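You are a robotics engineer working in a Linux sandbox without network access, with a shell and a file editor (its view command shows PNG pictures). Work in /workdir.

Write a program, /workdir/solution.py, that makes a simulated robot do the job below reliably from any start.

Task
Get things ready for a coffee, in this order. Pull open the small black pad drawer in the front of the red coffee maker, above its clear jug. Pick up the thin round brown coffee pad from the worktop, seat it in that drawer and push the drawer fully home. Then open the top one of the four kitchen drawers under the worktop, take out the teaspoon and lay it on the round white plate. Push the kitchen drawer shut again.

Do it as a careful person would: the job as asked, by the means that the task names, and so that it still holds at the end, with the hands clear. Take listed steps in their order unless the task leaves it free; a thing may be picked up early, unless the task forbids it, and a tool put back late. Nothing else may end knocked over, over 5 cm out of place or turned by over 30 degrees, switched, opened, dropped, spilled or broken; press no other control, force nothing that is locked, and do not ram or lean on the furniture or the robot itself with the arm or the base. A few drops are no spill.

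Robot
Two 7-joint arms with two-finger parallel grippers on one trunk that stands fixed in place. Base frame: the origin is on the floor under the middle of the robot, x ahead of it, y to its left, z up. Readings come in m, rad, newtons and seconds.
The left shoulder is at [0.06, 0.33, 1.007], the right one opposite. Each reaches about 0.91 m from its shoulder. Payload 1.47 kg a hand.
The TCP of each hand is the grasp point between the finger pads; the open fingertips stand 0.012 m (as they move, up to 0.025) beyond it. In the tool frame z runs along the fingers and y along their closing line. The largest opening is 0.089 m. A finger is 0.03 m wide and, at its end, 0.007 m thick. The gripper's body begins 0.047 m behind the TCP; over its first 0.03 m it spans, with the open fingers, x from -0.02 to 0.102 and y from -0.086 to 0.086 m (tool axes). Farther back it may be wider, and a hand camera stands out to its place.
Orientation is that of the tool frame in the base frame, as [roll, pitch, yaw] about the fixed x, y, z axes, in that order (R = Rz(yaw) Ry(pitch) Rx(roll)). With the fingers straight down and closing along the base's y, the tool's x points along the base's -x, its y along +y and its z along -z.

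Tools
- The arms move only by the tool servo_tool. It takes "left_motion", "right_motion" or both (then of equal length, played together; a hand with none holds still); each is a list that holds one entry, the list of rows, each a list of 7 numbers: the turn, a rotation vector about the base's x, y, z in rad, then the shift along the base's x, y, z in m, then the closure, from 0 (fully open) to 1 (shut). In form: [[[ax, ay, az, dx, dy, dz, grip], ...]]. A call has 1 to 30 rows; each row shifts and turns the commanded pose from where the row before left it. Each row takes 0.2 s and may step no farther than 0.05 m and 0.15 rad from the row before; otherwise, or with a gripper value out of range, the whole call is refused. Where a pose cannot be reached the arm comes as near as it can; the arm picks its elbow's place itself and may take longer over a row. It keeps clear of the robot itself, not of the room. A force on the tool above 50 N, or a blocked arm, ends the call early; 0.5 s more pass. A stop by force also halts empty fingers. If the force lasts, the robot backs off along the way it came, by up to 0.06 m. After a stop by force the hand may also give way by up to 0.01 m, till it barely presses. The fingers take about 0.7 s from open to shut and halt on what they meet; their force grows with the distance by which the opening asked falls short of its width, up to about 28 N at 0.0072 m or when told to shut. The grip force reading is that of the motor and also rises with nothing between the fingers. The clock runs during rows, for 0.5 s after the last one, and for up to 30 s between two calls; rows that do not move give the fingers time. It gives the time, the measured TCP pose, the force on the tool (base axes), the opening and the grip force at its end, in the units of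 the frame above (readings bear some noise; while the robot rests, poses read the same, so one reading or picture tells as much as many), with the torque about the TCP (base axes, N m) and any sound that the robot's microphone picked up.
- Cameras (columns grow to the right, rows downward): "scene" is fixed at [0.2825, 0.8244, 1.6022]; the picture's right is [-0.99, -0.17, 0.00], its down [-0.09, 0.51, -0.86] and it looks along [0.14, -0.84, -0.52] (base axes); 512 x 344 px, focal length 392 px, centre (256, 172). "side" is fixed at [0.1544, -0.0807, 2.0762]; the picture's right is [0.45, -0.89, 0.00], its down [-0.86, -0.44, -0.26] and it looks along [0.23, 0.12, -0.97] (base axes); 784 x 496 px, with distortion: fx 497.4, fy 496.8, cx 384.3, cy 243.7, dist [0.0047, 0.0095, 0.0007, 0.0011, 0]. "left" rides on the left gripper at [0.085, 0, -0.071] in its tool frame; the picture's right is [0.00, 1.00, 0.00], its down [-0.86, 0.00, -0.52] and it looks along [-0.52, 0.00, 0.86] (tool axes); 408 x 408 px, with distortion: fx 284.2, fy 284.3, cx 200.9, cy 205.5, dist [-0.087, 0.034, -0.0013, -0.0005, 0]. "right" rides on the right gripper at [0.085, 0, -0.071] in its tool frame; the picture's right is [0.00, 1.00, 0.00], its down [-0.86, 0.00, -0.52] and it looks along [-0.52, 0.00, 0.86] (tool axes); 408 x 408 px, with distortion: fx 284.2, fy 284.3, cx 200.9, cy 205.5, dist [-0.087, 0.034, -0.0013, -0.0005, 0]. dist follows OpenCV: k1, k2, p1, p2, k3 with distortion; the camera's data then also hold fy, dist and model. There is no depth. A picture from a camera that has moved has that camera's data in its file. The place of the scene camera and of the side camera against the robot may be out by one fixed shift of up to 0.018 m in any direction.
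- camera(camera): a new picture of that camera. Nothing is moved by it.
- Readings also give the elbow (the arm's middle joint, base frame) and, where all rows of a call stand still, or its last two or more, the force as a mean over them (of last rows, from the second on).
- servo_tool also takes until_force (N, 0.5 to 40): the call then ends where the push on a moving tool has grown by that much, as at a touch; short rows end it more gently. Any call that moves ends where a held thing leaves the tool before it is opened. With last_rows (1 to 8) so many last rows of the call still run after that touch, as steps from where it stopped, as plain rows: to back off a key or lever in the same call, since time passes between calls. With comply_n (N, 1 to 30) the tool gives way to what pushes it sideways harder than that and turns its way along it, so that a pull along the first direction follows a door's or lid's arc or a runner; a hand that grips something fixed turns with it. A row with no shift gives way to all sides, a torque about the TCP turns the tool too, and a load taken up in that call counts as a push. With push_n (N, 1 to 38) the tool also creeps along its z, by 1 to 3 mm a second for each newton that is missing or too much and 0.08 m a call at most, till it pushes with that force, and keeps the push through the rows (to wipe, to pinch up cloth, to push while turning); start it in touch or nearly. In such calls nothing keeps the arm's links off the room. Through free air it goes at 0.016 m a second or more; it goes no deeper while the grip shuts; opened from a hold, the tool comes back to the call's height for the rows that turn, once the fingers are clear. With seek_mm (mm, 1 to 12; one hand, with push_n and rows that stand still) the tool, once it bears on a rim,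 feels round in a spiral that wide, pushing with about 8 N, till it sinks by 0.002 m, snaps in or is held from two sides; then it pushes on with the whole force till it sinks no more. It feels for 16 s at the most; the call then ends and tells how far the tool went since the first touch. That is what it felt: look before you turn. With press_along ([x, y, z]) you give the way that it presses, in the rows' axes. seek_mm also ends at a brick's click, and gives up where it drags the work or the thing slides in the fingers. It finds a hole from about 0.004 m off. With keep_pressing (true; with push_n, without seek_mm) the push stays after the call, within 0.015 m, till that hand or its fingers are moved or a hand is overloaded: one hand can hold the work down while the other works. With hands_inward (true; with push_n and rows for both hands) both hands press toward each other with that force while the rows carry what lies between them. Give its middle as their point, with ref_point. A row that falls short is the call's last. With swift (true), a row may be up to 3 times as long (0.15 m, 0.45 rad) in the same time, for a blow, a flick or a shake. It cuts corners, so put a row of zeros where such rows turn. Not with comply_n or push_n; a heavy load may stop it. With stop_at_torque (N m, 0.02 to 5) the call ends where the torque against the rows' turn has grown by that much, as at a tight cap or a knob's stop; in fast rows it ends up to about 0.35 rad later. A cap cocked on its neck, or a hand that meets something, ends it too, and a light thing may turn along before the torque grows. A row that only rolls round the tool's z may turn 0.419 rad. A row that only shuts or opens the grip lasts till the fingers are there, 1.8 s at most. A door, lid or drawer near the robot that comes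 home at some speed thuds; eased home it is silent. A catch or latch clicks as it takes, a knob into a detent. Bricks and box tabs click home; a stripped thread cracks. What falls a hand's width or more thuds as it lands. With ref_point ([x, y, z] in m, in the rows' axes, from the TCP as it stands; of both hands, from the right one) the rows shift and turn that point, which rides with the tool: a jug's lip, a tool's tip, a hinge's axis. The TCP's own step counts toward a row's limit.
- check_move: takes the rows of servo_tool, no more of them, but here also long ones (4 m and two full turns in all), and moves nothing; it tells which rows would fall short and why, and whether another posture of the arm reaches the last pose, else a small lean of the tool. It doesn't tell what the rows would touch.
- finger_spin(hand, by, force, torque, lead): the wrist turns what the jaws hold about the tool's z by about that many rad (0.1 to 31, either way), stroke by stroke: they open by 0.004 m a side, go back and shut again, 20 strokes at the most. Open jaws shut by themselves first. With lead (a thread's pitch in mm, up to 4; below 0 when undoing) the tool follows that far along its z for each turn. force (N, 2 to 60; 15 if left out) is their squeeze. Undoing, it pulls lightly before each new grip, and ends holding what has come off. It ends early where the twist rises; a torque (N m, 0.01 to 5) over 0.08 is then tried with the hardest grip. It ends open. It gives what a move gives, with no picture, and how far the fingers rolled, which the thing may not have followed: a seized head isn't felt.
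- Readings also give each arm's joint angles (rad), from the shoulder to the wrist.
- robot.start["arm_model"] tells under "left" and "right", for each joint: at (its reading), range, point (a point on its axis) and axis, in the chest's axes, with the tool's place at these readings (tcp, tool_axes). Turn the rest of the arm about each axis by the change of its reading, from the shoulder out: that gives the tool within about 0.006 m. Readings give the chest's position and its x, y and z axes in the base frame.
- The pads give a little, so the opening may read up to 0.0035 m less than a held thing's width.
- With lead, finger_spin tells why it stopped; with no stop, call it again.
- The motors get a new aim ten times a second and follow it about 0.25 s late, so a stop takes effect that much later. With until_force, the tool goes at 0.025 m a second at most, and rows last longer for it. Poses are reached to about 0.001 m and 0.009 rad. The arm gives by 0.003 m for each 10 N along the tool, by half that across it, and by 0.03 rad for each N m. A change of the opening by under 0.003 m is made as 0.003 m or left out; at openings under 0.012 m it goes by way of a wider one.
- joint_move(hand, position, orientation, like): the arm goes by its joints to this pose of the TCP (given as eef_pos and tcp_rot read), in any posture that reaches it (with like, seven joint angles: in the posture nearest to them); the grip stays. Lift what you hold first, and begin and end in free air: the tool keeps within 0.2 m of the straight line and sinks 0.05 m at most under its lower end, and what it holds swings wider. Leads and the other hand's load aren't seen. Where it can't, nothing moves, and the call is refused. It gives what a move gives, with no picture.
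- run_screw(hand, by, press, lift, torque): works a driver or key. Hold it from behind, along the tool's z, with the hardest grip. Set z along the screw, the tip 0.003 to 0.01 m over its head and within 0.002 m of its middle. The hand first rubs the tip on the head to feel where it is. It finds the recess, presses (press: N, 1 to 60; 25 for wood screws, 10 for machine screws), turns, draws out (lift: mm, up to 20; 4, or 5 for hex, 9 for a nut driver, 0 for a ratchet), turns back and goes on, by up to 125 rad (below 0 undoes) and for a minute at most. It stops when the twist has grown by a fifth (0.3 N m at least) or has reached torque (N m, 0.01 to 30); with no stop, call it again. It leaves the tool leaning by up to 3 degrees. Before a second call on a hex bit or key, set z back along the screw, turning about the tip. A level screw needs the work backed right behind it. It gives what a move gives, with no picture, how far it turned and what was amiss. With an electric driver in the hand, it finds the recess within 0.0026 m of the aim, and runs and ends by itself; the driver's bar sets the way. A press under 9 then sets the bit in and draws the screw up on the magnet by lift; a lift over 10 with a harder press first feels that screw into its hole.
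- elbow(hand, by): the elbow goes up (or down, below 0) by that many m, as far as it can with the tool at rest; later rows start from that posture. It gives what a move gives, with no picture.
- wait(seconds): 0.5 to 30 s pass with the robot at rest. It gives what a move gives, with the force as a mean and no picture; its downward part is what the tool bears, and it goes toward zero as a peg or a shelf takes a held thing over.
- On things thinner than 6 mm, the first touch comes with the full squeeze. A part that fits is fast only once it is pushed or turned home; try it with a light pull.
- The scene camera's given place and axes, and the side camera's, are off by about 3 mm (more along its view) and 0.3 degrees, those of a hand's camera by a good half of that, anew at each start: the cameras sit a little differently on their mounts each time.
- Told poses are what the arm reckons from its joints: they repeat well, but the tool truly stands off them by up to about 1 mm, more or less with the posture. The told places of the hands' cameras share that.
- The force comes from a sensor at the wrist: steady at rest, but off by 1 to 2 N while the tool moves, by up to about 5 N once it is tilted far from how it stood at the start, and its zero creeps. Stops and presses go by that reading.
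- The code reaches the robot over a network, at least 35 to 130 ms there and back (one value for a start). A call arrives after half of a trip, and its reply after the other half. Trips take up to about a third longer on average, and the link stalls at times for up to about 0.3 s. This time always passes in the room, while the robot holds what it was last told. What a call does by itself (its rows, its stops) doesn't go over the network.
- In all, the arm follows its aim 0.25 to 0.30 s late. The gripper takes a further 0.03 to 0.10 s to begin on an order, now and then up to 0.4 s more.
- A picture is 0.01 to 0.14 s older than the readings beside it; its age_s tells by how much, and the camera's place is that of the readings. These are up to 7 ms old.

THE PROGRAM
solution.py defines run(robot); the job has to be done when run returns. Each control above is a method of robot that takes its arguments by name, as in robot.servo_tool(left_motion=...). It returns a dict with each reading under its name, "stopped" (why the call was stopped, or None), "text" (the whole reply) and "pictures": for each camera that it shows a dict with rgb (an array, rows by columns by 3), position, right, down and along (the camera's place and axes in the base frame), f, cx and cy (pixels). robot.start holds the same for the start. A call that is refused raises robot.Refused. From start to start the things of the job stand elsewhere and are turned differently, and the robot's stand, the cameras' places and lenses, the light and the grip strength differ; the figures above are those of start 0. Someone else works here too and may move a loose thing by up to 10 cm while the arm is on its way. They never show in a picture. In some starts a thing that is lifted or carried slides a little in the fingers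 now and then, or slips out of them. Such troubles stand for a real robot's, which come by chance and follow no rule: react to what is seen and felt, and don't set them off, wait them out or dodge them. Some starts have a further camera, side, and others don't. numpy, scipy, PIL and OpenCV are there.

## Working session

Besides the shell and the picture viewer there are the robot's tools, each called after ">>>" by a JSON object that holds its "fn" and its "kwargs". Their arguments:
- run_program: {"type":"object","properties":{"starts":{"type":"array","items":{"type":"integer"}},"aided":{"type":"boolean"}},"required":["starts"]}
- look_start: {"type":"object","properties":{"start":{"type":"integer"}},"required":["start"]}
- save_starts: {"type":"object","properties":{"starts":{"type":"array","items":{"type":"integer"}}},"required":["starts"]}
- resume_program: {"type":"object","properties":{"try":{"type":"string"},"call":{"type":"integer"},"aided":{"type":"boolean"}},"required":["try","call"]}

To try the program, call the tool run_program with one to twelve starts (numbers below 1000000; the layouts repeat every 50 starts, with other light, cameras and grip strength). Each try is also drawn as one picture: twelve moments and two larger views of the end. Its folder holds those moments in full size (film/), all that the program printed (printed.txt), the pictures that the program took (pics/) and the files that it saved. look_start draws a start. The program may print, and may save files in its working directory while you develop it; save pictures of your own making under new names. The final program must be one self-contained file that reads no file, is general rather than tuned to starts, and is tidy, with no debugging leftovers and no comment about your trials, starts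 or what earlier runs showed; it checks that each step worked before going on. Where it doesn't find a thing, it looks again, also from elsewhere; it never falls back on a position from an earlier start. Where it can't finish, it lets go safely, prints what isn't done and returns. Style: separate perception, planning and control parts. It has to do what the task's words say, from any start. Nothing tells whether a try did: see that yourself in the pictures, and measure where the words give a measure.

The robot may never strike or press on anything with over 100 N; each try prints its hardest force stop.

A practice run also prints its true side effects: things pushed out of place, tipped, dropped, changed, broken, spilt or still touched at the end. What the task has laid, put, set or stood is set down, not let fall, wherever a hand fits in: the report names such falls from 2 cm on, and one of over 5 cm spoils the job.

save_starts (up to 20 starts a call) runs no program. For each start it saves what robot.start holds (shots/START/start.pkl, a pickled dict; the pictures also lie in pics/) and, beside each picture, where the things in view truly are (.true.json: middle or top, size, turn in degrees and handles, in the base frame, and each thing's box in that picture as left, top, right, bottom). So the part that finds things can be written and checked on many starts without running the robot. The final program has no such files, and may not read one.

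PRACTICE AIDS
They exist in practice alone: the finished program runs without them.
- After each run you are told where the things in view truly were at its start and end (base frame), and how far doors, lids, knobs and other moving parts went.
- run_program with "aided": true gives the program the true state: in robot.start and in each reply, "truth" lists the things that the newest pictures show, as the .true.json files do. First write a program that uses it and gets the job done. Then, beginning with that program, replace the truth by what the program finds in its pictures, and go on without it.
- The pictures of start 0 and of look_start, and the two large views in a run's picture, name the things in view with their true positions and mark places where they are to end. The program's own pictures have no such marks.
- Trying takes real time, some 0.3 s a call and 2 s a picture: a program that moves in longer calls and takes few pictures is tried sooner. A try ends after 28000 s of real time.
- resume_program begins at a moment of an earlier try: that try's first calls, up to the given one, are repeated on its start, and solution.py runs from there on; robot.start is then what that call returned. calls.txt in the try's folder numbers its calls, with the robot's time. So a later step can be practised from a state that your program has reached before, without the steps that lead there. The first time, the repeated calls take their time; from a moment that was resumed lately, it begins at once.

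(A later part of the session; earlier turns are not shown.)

>>> {"fn": "run_program", "kwargs": {"starts": [324127,320469,704785,213986,673157,740296,347028,713808,376230,295005,147698,662920], "aided": false}}

```text
start 324127: the program ran to its end; ended at 403 s after 232 calls; force stops 0; side effects: none; picture: runs/052_start324127/film.png
truly, at the start (base frame, m): coffee maker pad drawer middle [0.714, -0.05, 1.09], slid to -0.0 (shut 0.0, open 0.115); coffee pad middle [0.474, 0.069, 0.915], turned 70.0 degrees; top cooker side unit drawer middle [0.675, 0.143, 0.778], slid to 0.0 (shut 0.0, open 0.475); plate 2h top [0.526, -0.144, 0.915], turned -6.0 degrees; coffee pad dish middle [0.55, 0.2, 0.922], turned -90.0 degrees; tongs middle [0.495, -0.675, 0.925], turned 95.0 degrees
truly, at the end (base frame, m): coffee maker pad drawer middle [0.713, -0.051, 1.09], slid to 0.0 (shut 0.0, open 0.115); coffee pad middle [0.725, -0.046, 1.089], turned 69.0 degrees; top cooker side unit drawer middle [0.675, 0.143, 0.778], slid to 0.0 (shut 0.0, open 0.475); teaspoon middle [0.527, -0.145, 0.927], turned 116.0 degrees; plate 2h top [0.526, -0.144, 0.915], turned -6.0 degrees
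truly, parts that move: coffee maker pad drawer slides from 0 (shut) to 115 (open) mm: -0 at the start, -0 to 109.5 on the way, 0 at the end; top cooker side unit drawer slides from 0 (shut) to 475 (open) mm: 0 at the start, 0 to 297.8 on the way, 0 at the end; egg boiler switch turns from -10 (shut) to 10 (open) degrees: -10 at the start, -10 to -10 on the way, -10 at the end; coffee maker switch turns from -10 (shut) to 10 (open) degrees: -10 at the start, -10 to -10 on the way, -10 at the end; toaster browning dial turns from 0 (shut) to 250 (open) degrees: 100 at the start, 100 to 100 on the way, 100 at the end; toaster lever slides from 0 (shut) to 76 (open) mm: -0 at the start, -0 to -0 on the way, -0 at the end; coffee maker socket switch turns from -10 (shut) to 10 (open) degrees: 10 at the start, 10 to 10 on the way, 10 at the end; second cooker side unit drawer slides from 0 (shut) to 475 (open) mm: 0 at the start, 0 to 0 on the way, 0 at the end
The pad is in the coffee maker and the teaspoon is on the plate.

start 320469: the program ran to its end; ended at 445 s after 232 calls; force stops 0; side effects: none; picture: runs/052_start320469/film.png
truly, at the start (base frame, m): coffee maker pad drawer middle [0.814, -0.05, 1.09], slid to -0.0 (shut 0.0, open 0.115); coffee pad middle [0.566, 0.083, 0.915], turned 174.0 degrees; coffee basket top [0.825, -0.05, 1.083], turned -90.0 degrees; top cooker side unit drawer middle [0.775, 0.143, 0.778], slid to 0.0 (shut 0.0, open 0.475); plate 2h top [0.65, -0.22, 0.915], turned 0.0 degrees
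truly, at the end (base frame, m): coffee maker pad drawer middle [0.814, -0.05, 1.09], slid to 0.0 (shut 0.0, open 0.115); coffee pad middle [0.828, -0.052, 1.089], turned 152.0 degrees; top cooker side unit drawer middle [0.775, 0.143, 0.778], slid to 0.0 (shut 0.0, open 0.475); teaspoon middle [0.651, -0.222, 0.926], turned 136.0 degrees; plate 2h top [0.65, -0.22, 0.915], turned 0.0 degrees
truly, parts that move: coffee maker pad drawer slides from 0 (shut) to 115 (open) mm: -0 at the start, -0 to 110 on the way, 0 at the end; top cooker side unit drawer slides from 0 (shut) to 475 (open) mm: 0 at the start, 0 to 399.6 on the way, 0 at the end; coffee maker switch turns from -10 (shut) to 10 (open) degrees: -10 at the start, -10 to -10 on the way, -10 at the end; coffee maker socket switch turns from -10 (shut) to 10 (open) degrees: 10 at the start, 10 to 10 on the way, 10 at the end; toaster browning dial turns from 0 (shut) to 250 (open) degrees: 100 at the start, 100 to 100 on the way, 100 at the end; toaster cancel button slides from 0 (shut) to 2 (open) mm: -0 at the start, -0 to -0 on the way, -0 at the end; second cooker side unit drawer slides from 0 (shut) to 475 (open) mm: 0 at the start, 0 to 0 on the way, 0 at the end; toaster lever slides from 0 (shut) to 76 (open) mm: -0 at the start, -0 to -0 on the way, -0 at the end
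Trying to lay the teaspoon on the plate: the teaspoon did not come up.
The pad is in the coffee maker and the teaspoon is on the plate.

start 704785: the program ran to its end; ended at 208 s after 140 calls; force stops 0; side effects: none; picture: runs/052_start704785/film.png
truly, at the start (base frame, m): coffee maker pad drawer middle [0.505, -0.504, 1.09], slid to -0.0 (shut 0.0, open 0.115); coffee pad middle [0.451, -0.291, 0.915], turned -68.0 degrees; top cooker side unit drawer middle [0.614, -0.341, 0.778], slid to 0.0 (shut 0.0, open 0.475); plate 2h top [0.292, -0.435, 0.915], turned 30.0 degrees; coffee jug middle [0.498, -0.497, 0.992], turned -135.0 degrees; coffee maker middle [0.493, -0.574, 1.035], turned -135.0 degrees; plate middle [0.292, -0.435, 0.921], turned 30.0 degrees; coffee maker switch middle [0.379, -0.577, 0.943], turned to -10.0 degrees (shut -10.0, open 10.0); coffee maker tank middle [0.458, -0.652, 1.01], turned -135.0 degrees
truly, at the end (base frame, m): coffee maker pad drawer middle [0.506, -0.503, 1.09], slid to 0.0 (shut 0.0, open 0.115); coffee pad middle [0.514, -0.509, 1.089], turned -46.0 degrees; top cooker side unit drawer middle [0.614, -0.341, 0.778], slid to 0.0 (shut 0.0, open 0.475); plate 2h top [0.292, -0.435, 0.915], turned 30.0 degrees; egg boiler lid middle [0.198, -0.863, 1.023], turned -135.0 degrees; egg boiler switch middle [0.13, -0.783, 0.943], turned to -10.0 degrees (shut -10.0, open 10.0); coffee maker switch middle [0.379, -0.574, 0.943], turned to -10.0 degrees (shut -10.0, open 10.0); plate middle [0.292, -0.435, 0.921], turned 30.0 degrees; egg boiler middle [0.183, -0.847, 0.945], turned -135.0 degrees
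truly, parts that move: coffee maker pad drawer slides from 0 (shut) to 115 (open) mm: -0 at the start, -0 to 111.1 on the way, 0 at the end; top cooker side unit drawer slides from 0 (shut) to 475 (open) mm: 0 at the start, 0 to 141.1 on the way, 0 at the end; coffee maker switch turns from -10 (shut) to 10 (open) degrees: -10 at the start, -10 to -10 on the way, -10 at the end; egg boiler switch turns from -10 (shut) to 10 (open) degrees: -10 at the start, -10 to -10 on the way, -10 at the end; toaster lever slides from 0 (shut) to 76 (open) mm: -0 at the start, -0 to -0 on the way, -0 at the end; toaster cancel button slides from 0 (shut) to 2 (open) mm: -0 at the start, -0 to -0 on the way, -0 at the end; toaster browning dial turns from 0 (shut) to 250 (open) degrees: 100 at the start, 100 to 100 on the way, 100 at the end; second cooker side unit drawer slides from 0 (shut) to 475 (open) mm: 0 at the start, 0 to 0 on the way, 0 at the end
Trying to lay the teaspoon on the plate: the drawer meets the robot's stand before a hand fits in.
Not done: lay the teaspoon on the plate.

start 213986: the program ran to its end; ended at 352 s after 211 calls; force stops 0; side effects: none; picture: runs/052_start213986/film.png
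truly, at the start (base frame, m): coffee maker pad drawer middle [0.814, -0.05, 1.09], slid to -0.0 (shut 0.0, open 0.115); coffee pad middle [0.63, 0.064, 0.915], turned -48.0 degrees; coffee basket top [0.825, -0.05, 1.083], turned -90.0 degrees; top cooker side unit drawer middle [0.775, 0.143, 0.778], slid to 0.0 (shut 0.0, open 0.475); plate 2h top [0.65, -0.22, 0.915], turned 0.0 degrees
truly, at the end (base frame, m): coffee maker pad drawer middle [0.815, -0.048, 1.09], slid to 0.0 (shut 0.0, open 0.115); coffee pad middle [0.826, -0.046, 1.089], turned -47.0 degrees; top cooker side unit drawer middle [0.775, 0.143, 0.778], slid to 0.0 (shut 0.0, open 0.475); teaspoon middle [0.654, -0.221, 0.926], turned 144.0 degrees; plate 2h top [0.65, -0.22, 0.915], turned 0.0 degrees
truly, parts that move: coffee maker pad drawer slides from 0 (shut) to 115 (open) mm: -0 at the start, -0 to 111 on the way, 0 at the end; top cooker side unit drawer slides from 0 (shut) to 475 (open) mm: 0 at the start, 0 to 398.3 on the way, 0 at the end; egg boiler switch turns from -10 (shut) to 10 (open) degrees: -10 at the start, -10 to -10 on the way, -10 at the end; coffee maker switch turns from -10 (shut) to 10 (open) degrees: -10 at the start, -10 to -10 on the way, -10 at the end; coffee maker socket switch turns from -10 (shut) to 10 (open) degrees: 10 at the start, 10 to 10 on the way, 10 at the end; toaster browning dial turns from 0 (shut) to 250 (open) degrees: 100 at the start, 100 to 100 on the way, 100 at the end; second cooker side unit drawer slides from 0 (shut) to 475 (open) mm: 0 at the start, 0 to 0 on the way, 0 at the end; toaster lever slides from 0 (shut) to 76 (open) mm: -0 at the start, -0 to -0 on the way, -0 at the end
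The pad is in the coffee maker and the teaspoon is on the plate.

start 673157: the program ran to its end; ended at 384 s after 217 calls; force stops 0; side effects: none; picture: runs/052_start673157/film.png
truly, at the start (base frame, m): coffee maker pad drawer middle [0.814, 0.0, 1.09], slid to -0.0 (shut 0.0, open 0.115); coffee pad middle [0.687, 0.125, 0.915], turned 51.0 degrees; coffee basket top [0.825, 0.0, 1.083], turned -90.0 degrees; top cooker side unit drawer middle [0.775, 0.193, 0.778], slid to 0.0 (shut 0.0, open 0.475); plate 2h top [0.615, -0.104, 0.915], turned -171.0 degrees
truly, at the end (base frame, m): coffee maker pad drawer middle [0.813, 0.0, 1.09], slid to 0.0 (shut 0.0, open 0.115); coffee pad middle [0.823, 0.001, 1.089], turned 96.0 degrees; top cooker side unit drawer middle [0.775, 0.193, 0.778], slid to 0.0 (shut 0.0, open 0.475); teaspoon middle [0.611, -0.106, 0.926], turned 46.0 degrees; plate 2h top [0.615, -0.104, 0.915], turned -171.0 degrees
truly, parts that move: coffee maker pad drawer slides from 0 (shut) to 115 (open) mm: -0 at the start, -0 to 109.5 on the way, 0 at the end; top cooker side unit drawer slides from 0 (shut) to 475 (open) mm: 0 at the start, 0 to 400.6 on the way, 0 at the end; coffee maker switch turns from -10 (shut) to 10 (open) degrees: -10 at the start, -10 to -10 on the way, -10 at the end; toaster browning dial turns from 0 (shut) to 250 (open) degrees: 100 at the start, 100 to 100 on the way, 100 at the end; toaster lever slides from 0 (shut) to 76 (open) mm: -0 at the start, -0 to -0 on the way, -0 at the end; second cooker side unit drawer slides from 0 (shut) to 475 (open) mm: 0 at the start, 0 to 0 on the way, 0 at the end; egg boiler switch turns from -10 (shut) to 10 (open) degrees: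 -10 at the start, -10 to -10 on the way, -10 at the end; third cooker side unit drawer slides from 0 (shut) to 475 (open) mm: 0 at the start, 0 to 0 on the way, 0 at the end
The pad is in the coffee maker and the teaspoon is on the plate.

start 740296: the program ran to its end; ended at 193 s after 131 calls; force stops 0; side effects: none; picture: runs/052_start740296/film.png
truly, at the start (base frame, m): coffee maker pad drawer middle [0.469, -0.611, 1.09], slid to -0.0 (shut 0.0, open 0.115); coffee pad middle [0.45, -0.428, 0.915], turned -54.0 degrees; top cooker side unit drawer middle [0.578, -0.447, 0.778], slid to 0.0 (shut 0.0, open 0.475); plate 2h top [0.221, -0.587, 0.915], turned -135.0 degrees; plate middle [0.221, -0.587, 0.921], turned -135.0 degrees; coffee maker switch middle [0.343, -0.683, 0.943], turned to -10.0 degrees (shut -10.0, open 10.0); coffee maker tank middle [0.422, -0.759, 1.01], turned -135.0 degrees; coffee jug middle [0.462, -0.604, 0.992], turned -135.0 degrees; egg boiler switch middle [0.094, -0.889, 0.943], turned to -10.0 degrees (shut -10.0, open 10.0); coffee maker middle [0.458, -0.681, 1.035], turned -135.0 degrees; egg boiler lid middle [0.163, -0.969, 1.023], turned -135.0 degrees
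truly, at the end (base frame, m): coffee maker pad drawer middle [0.468, -0.612, 1.09], slid to 0.0 (shut 0.0, open 0.115); coffee pad middle [0.478, -0.62, 1.089], turned -31.0 degrees; top cooker side unit drawer middle [0.578, -0.447, 0.778], slid to 0.0 (shut 0.0, open 0.475); plate 2h top [0.221, -0.587, 0.915], turned -135.0 degrees; plate middle [0.221, -0.587, 0.921], turned -135.0 degrees; coffee maker switch middle [0.343, -0.685, 0.943], turned to -10.0 degrees (shut -10.0, open 10.0); coffee maker tank middle [0.422, -0.76, 1.01], turned -135.0 degrees; coffee jug middle [0.461, -0.605, 0.992], turned -135.0 degrees; coffee maker middle [0.457, -0.682, 1.035], turned -135.0 degrees; egg boiler switch middle [0.094, -0.889, 0.943], turned to -10.0 degrees (shut -10.0, open 10.0); egg boiler lid middle [0.163, -0.969, 1.023], turned -135.0 degrees
truly, parts that move: coffee maker pad drawer slides from 0 (shut) to 115 (open) mm: -0 at the start, -0 to 112.1 on the way, 0 at the end; top cooker side unit drawer slides from 0 (shut) to 475 (open) mm: 0 at the start, 0 to 90.8 on the way, 0 at the end; coffee maker switch turns from -10 (shut) to 10 (open) degrees: -10 at the start, -10 to -10 on the way, -10 at the end; egg boiler switch turns from -10 (shut) to 10 (open) degrees: -10 at the start, -10 to -10 on the way, -10 at the end; coffee maker socket switch turns from -10 (shut) to 10 (open) degrees: 10 at the start, 10 to 10 on the way, 10 at the end; toaster browning dial turns from 0 (shut) to 250 (open) degrees: 100 at the start, 100 to 100 on the way, 100 at the end; toaster cancel button slides from 0 (shut) to 2 (open) mm: -0 at the start, -0 to -0 on the way, -0 at the end; toaster lever slides from 0 (shut) to 76 (open) mm: -0 at the start, -0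 to -0 on the way, -0 at the end
Trying to lay the teaspoon on the plate: the drawer meets the robot's stand before a hand fits in.
Not done: lay the teaspoon on the plate.

start 347028: the program ran to its end; ended at 385 s after 221 calls; force stops 0; side effects: none; picture: runs/052_start347028/film.png
truly, at the start (base frame, m): coffee maker pad drawer middle [0.714, 0.0, 1.09], slid to -0.0 (shut 0.0, open 0.115); coffee pad middle [0.463, 0.114, 0.915], turned 134.0 degrees; coffee basket top [0.725, 0.0, 1.083], turned -90.0 degrees; top cooker side unit drawer middle [0.675, 0.193, 0.778], slid to 0.0 (shut 0.0, open 0.475); plate 2h top [0.55, -0.17, 0.915], turned 0.0 degrees; coffee pad dish middle [0.55, 0.25, 0.922], turned -90.0 degrees
truly, at the end (base frame, m): coffee maker pad drawer middle [0.714, 0.0, 1.09], slid to 0.0 (shut 0.0, open 0.115); coffee pad middle [0.72, -0.001, 1.089], turned 134.0 degrees; top cooker side unit drawer middle [0.675, 0.193, 0.778], slid to 0.0 (shut 0.0, open 0.475); teaspoon middle [0.55, -0.17, 0.927], turned 176.0 degrees; plate 2h top [0.55, -0.17, 0.915], turned 0.0 degrees
truly, parts that move: coffee maker pad drawer slides from 0 (shut) to 115 (open) mm: -0 at the start, -0 to 110.7 on the way, 0 at the end; top cooker side unit drawer slides from 0 (shut) to 475 (open) mm: 0 at the start, 0 to 298.8 on the way, 0 at the end; egg boiler switch turns from -10 (shut) to 10 (open) degrees: -10 at the start, -10 to -10 on the way, -10 at the end; coffee maker switch turns from -10 (shut) to 10 (open) degrees: -10 at the start, -10 to -10 on the way, -10 at the end; toaster browning dial turns from 0 (shut) to 250 (open) degrees: 100 at the start, 100 to 100 on the way, 100 at the end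; toaster lever slides from 0 (shut) to 76 (open) mm: -0 at the start, -0 to -0 on the way, -0 at the end; coffee maker socket switch turns from -10 (shut) to 10 (open) degrees: 10 at the start, 10 to 10 on the way, 10 at the end; second cooker side unit drawer slides from 0 (shut) to 475 (open) mm: 0 at the start, 0 to 0 on the way, 0 at the end
The pad is in the coffee maker and the teaspoon is on the plate.

start 713808: the program ran to its end; ended at 368 s after 216 calls; force stops 0; side effects: none; picture: runs/052_start713808/film.png
truly, at the start (base frame, m): coffee maker pad drawer middle [0.714, -0.05, 1.09], slid to -0.0 (shut 0.0, open 0.115); coffee pad middle [0.486, 0.077, 0.915], turned 127.0 degrees; coffee basket top [0.725, -0.05, 1.083], turned -90.0 degrees; top cooker side unit drawer middle [0.675, 0.143, 0.778], slid to 0.0 (shut 0.0, open 0.475); plate 2h top [0.507, -0.19, 0.915], turned 87.0 degrees; tongs middle [0.495, -0.675, 0.925], turned 95.0 degrees; coffee pad dish middle [0.55, 0.2, 0.922], turned -90.0 degrees
truly, at the end (base frame, m): coffee maker pad drawer middle [0.714, -0.05, 1.09], slid to 0.0 (shut 0.0, open 0.115); coffee pad middle [0.725, -0.05, 1.089], turned 82.0 degrees; top cooker side unit drawer middle [0.675, 0.143, 0.778], slid to 0.0 (shut 0.0, open 0.475); teaspoon middle [0.523, -0.197, 0.927], turned -40.0 degrees; plate 2h top [0.507, -0.19, 0.915], turned 87.0 degrees
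truly, parts that move: coffee maker pad drawer slides from 0 (shut) to 115 (open) mm: -0 at the start, -0 to 109.7 on the way, 0 at the end; top cooker side unit drawer slides from 0 (shut) to 475 (open) mm: 0 at the start, 0 to 299.2 on the way, 0 at the end; egg boiler switch turns from -10 (shut) to 10 (open) degrees: -10 at the start, -10 to -10 on the way, -10 at the end; coffee maker switch turns from -10 (shut) to 10 (open) degrees: -10 at the start, -10 to -10 on the way, -10 at the end; toaster browning dial turns from 0 (shut) to 250 (open) degrees: 100 at the start, 100 to 100 on the way, 100 at the end; toaster lever slides from 0 (shut) to 76 (open) mm: -0 at the start, -0 to -0 on the way, -0 at the end; toaster cancel button slides from 0 (shut) to 2 (open) mm: -0 at the start, -0 to -0 on the way, -0 at the end; coffee maker socket switch turns from -10 (shut) to 10 (open) degrees: 10 at the start, 10 to 10 on the way, 10 at the end
The pad is in the coffee maker and the teaspoon is on the plate.

start 376230: the program ran to its end; ended at 450 s after 248 calls; force stops 0; side effects: none; picture: runs/052_start376230/film.png
truly, at the start (base frame, m): coffee maker pad drawer middle [0.714, -0.05, 1.09], slid to -0.0 (shut 0.0, open 0.115); coffee pad middle [0.536, 0.066, 0.915], turned 84.0 degrees; top cooker side unit drawer middle [0.675, 0.143, 0.778], slid to 0.0 (shut 0.0, open 0.475); plate 2h top [0.55, -0.22, 0.915], turned 0.0 degrees; coffee pad dish middle [0.55, 0.2, 0.922], turned -90.0 degrees; tongs middle [0.495, -0.675, 0.925], turned 95.0 degrees
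truly, at the end (base frame, m): coffee maker pad drawer middle [0.714, -0.051, 1.09], slid to 0.0 (shut 0.0, open 0.115); coffee pad middle [0.726, -0.052, 1.089], turned 84.0 degrees; top cooker side unit drawer middle [0.675, 0.143, 0.778], slid to 0.0 (shut 0.0, open 0.475); teaspoon middle [0.553, -0.211, 0.927], turned 171.0 degrees; plate 2h top [0.55, -0.22, 0.915], turned 0.0 degrees
truly, parts that move: coffee maker pad drawer slides from 0 (shut) to 115 (open) mm: -0 at the start, -0 to 111.3 on the way, 0 at the end; top cooker side unit drawer slides from 0 (shut) to 475 (open) mm: 0 at the start, 0 to 298.9 on the way, 0 at the end; egg boiler switch turns from -10 (shut) to 10 (open) degrees: -10 at the start, -10 to -10 on the way, -10 at the end; coffee maker switch turns from -10 (shut) to 10 (open) degrees: -10 at the start, -10 to -10 on the way, -10 at the end; toaster browning dial turns from 0 (shut) to 250 (open) degrees: 100 at the start, 100 to 100 on the way, 100 at the end; toaster lever slides from 0 (shut) to 76 (open) mm: -0 at the start, -0 to -0 on the way, -0 at the end; coffee maker socket switch turns from -10 (shut) to 10 (open) degrees: 10 at the start, 10 to 10 on the way, 10 at the end; second cooker side unit drawer slides from 0 (shut) to 475 (open) mm: 0 at the start, 0 to 0 on the way, 0 at the end
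The pad is in the coffee maker and the teaspoon is on the plate.

start 295005: the program ran to its end; ended at 387 s after 231 calls; force stops 0; side effects: none; picture: runs/052_start295005/film.png
truly, at the start (base frame, m): coffee maker pad drawer middle [0.714, -0.1, 1.09], slid to -0.0 (shut 0.0, open 0.115); coffee pad middle [0.496, 0.017, 0.915], turned 178.0 degrees; coffee basket top [0.725, -0.1, 1.083], turned -90.0 degrees; top cooker side unit drawer middle [0.675, 0.093, 0.778], slid to 0.0 (shut 0.0, open 0.475); plate 2h top [0.532, -0.14, 0.915], turned -92.0 degrees; plate middle [0.532, -0.14, 0.921], turned -92.0 degrees
truly, at the end (base frame, m): coffee maker pad drawer middle [0.714, -0.1, 1.09], slid to 0.0 (shut 0.0, open 0.115); coffee pad middle [0.724, -0.099, 1.089], turned -115.0 degrees; top cooker side unit drawer middle [0.675, 0.093, 0.778], slid to 0.0 (shut 0.0, open 0.475); teaspoon middle [0.532, -0.135, 0.926], turned -124.0 degrees; plate 2h top [0.532, -0.14, 0.915], turned -92.0 degrees
truly, parts that move: coffee maker pad drawer slides from 0 (shut) to 115 (open) mm: -0 at the start, -0 to 110.5 on the way, 0 at the end; top cooker side unit drawer slides from 0 (shut) to 475 (open) mm: 0 at the start, 0 to 297.5 on the way, 0 at the end; egg boiler switch turns from -10 (shut) to 10 (open) degrees: -10 at the start, -10 to -10 on the way, -10 at the end; coffee maker switch turns from -10 (shut) to 10 (open) degrees: -10 at the start, -10 to -10 on the way, -10 at the end; coffee maker socket switch turns from -10 (shut) to 10 (open) degrees: 10 at the start, 10 to 10 on the way, 10 at the end; toaster browning dial turns from 0 (shut) to 250 (open) degrees: 100 at the start, 100 to 100 on the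 way, 100 at the end; toaster cancel button slides from 0 (shut) to 2 (open) mm: -0 at the start, -0 to -0 on the way, -0 at the end; toaster lever slides from 0 (shut) to 76 (open) mm: -0 at the start, -0 to -0 on the way, -0 at the end
The pad is in the coffee maker and the teaspoon is on the plate.

start 147698: the program ran to its end; ended at 387 s after 221 calls; force stops 0; side effects: none; picture: runs/052_start147698/film.png
truly, at the start (base frame, m): coffee maker pad drawer middle [0.714, 0.0, 1.09], slid to -0.0 (shut 0.0, open 0.115); coffee pad middle [0.503, 0.103, 0.915], turned -90.0 degrees; coffee basket top [0.725, 0.0, 1.083], turned -90.0 degrees; top cooker side unit drawer middle [0.675, 0.193, 0.778], slid to 0.0 (shut 0.0, open 0.475); plate 2h top [0.55, -0.17, 0.915], turned 0.0 degrees; plate middle [0.55, -0.17, 0.921], turned 0.0 degrees
truly, at the end (base frame, m): coffee maker pad drawer middle [0.714, -0.001, 1.09], slid to 0.0 (shut 0.0, open 0.115); coffee pad middle [0.725, 0.001, 1.089], turned -90.0 degrees; top cooker side unit drawer middle [0.675, 0.193, 0.778], slid to 0.0 (shut 0.0, open 0.475); teaspoon middle [0.555, -0.167, 0.926], turned 171.0 degrees; plate 2h top [0.55, -0.17, 0.915], turned 0.0 degrees
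truly, parts that move: coffee maker pad drawer slides from 0 (shut) to 115 (open) mm: -0 at the start, -0 to 111 on the way, 0 at the end; top cooker side unit drawer slides from 0 (shut) to 475 (open) mm: 0 at the start, 0 to 300.6 on the way, 0 at the end; egg boiler switch turns from -10 (shut) to 10 (open) degrees: -10 at the start, -10 to -10 on the way, -10 at the end; coffee maker switch turns from -10 (shut) to 10 (open) degrees: -10 at the start, -10 to -10 on the way, -10 at the end; toaster browning dial turns from 0 (shut) to 250 (open) degrees: 100 at the start, 100 to 100 on the way, 100 at the end; toaster cancel button slides from 0 (shut) to 2 (open) mm: -0 at the start, -0 to -0 on the way, -0 at the end; toaster lever slides from 0 (shut) to 76 (open) mm: -0 at the start, -0 to -0 on the way, -0 at the end; coffee maker socket switch turns from -10 (shut) to 10 (open) degrees: 10 at the start, 10 to 10 on the way, 10 at the end
The pad is in the coffee maker and the teaspoon is on the plate.

start 662920: the program ran to its end; ended at 351 s after 207 calls; force stops 0; side effects: none; picture: runs/052_start662920/film.png
truly, at the start (base frame, m): coffee maker pad drawer middle [0.764, -0.1, 1.09], slid to -0.0 (shut 0.0, open 0.115); coffee pad middle [0.606, 0.01, 0.915], turned 1.0 degrees; coffee basket top [0.775, -0.1, 1.083], turned -90.0 degrees; top cooker side unit drawer middle [0.725, 0.093, 0.778], slid to 0.0 (shut 0.0, open 0.475); plate 2h top [0.6, -0.27, 0.915], turned 0.0 degrees
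truly, at the end (base frame, m): coffee maker pad drawer middle [0.764, -0.099, 1.09], slid to 0.0 (shut 0.0, open 0.115); coffee pad middle [0.776, -0.099, 1.089], turned 2.0 degrees; top cooker side unit drawer middle [0.725, 0.093, 0.778], slid to 0.0001 (shut 0.0, open 0.475); teaspoon middle [0.603, -0.266, 0.926], turned -150.0 degrees; plate 2h top [0.6, -0.27, 0.915], turned 0.0 degrees
truly, parts that move: coffee maker pad drawer slides from 0 (shut) to 115 (open) mm: -0 at the start, -0 to 111.8 on the way, 0 at the end; top cooker side unit drawer slides from 0 (shut) to 475 (open) mm: 0 at the start, 0 to 351 on the way, 0.1 at the end; egg boiler switch turns from -10 (shut) to 10 (open) degrees: -10 at the start, -10 to -10 on the way, -10 at the end; coffee maker switch turns from -10 (shut) to 10 (open) degrees: -10 at the start, -10 to -10 on the way, -10 at the end; coffee maker socket switch turns from -10 (shut) to 10 (open) degrees: 10 at the start, 10 to 10 on the way, 10 at the end; toaster browning dial turns from 0 (shut) to 250 (open) degrees: 100 at the start, 100 to 100 on the way, 100 at the end; toaster lever slides from 0 (shut) to 76 (open) mm: -0 at the start, -0 to -0 on the way, -0 at the end; second cooker side unit drawer slides from 0 (shut) to 475 (open) mm: 0 at the start, 0 to 0 on the way, 0 at the end
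The pad is in the coffee maker and the teaspoon is on the plate.
```

View /workdir/runs/052_start704785/film.png

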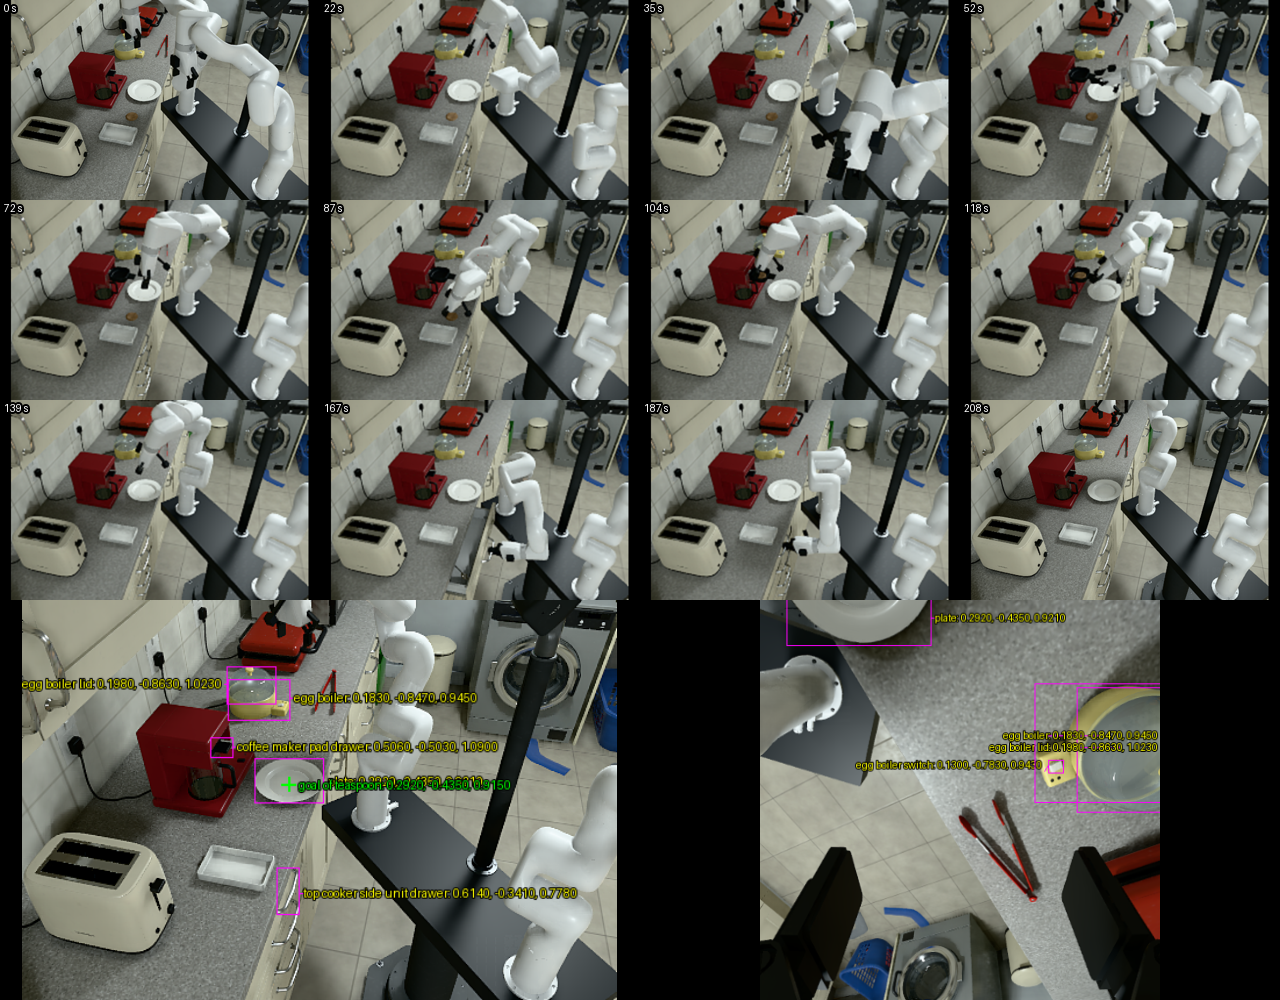

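```bash
cd /workdir; ls runs/052_start704785 runs/052_start704785/film; ls runs/052_start704785/pics | tail -30; tail -45 runs/052_start704785/calls.txt | cut -c1-220
```

```text
runs/052_start704785:
calls.txt
film
film.png
pics
printed.txt
solution.py

runs/052_start704785/film:
00_0s.png
01_22s.png
02_35s.png
03_52s.png
04_72s.png
05_87s.png
06_104s.png
07_118s.png
08_139s.png
09_167s.png
10_187s.png
11_208s.png
004_left.json
004_left.png
006_right.json
006_right.png
008_right.json
008_right.png
020_right.json
020_right.png
024_right.json
024_right.png
056_right.json
056_right.png
062_right.json
062_right.png
069_right.json
069_right.png
089_right.json
089_right.png
111_right.json
111_right.png
116_right.json
116_right.png
120_right.json
120_right.png
126_right.json
126_right.png
159_right.json
159_right.png
164_right.json
164_right.png
96 141.8 s joint_move
97 141.8 s check_move
98 142.7 s servo_tool
99 142.7 s camera
100 144.9 s joint_move
101 146.4 s joint_move
102 146.6 s check_move
103 147.3 s servo_tool
104 147.4 s camera
105 150.2 s joint_move
106 150.3 s check_move
107 151.5 s servo_tool
108 152.3 s servo_tool
109 155.8 s servo_tool
110 157.0 s servo_tool
111 157.8 s servo_tool
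112 162.2 s servo_tool
113 167.2 s servo_tool
114 168.2 s servo_tool
115 169.2 s servo_tool
116 170.9 s joint_move
117 171.0 s check_move
118 171.8 s servo_tool
119 175.2 s servo_tool
120 176.4 s servo_tool
121 177.2 s servo_tool
122 183.1 s servo_tool
123 186.9 s servo_tool
124 187.7 s servo_tool
125 189.7 s servo_tool
126 190.7 s servo_tool
127 193.1 s joint_move
128 194.8 s joint_move
129 194.9 s check_move
130 196.3 s servo_tool
131 197.2 s servo_tool
132 197.2 s camera
133 199.6 s joint_move
134 201.2 s joint_move
135 201.3 s check_move
136 202.1 s servo_tool
137 202.2 s camera
138 205.2 s joint_move
139 206.5 s joint_move
140 208.0 s joint_move
```

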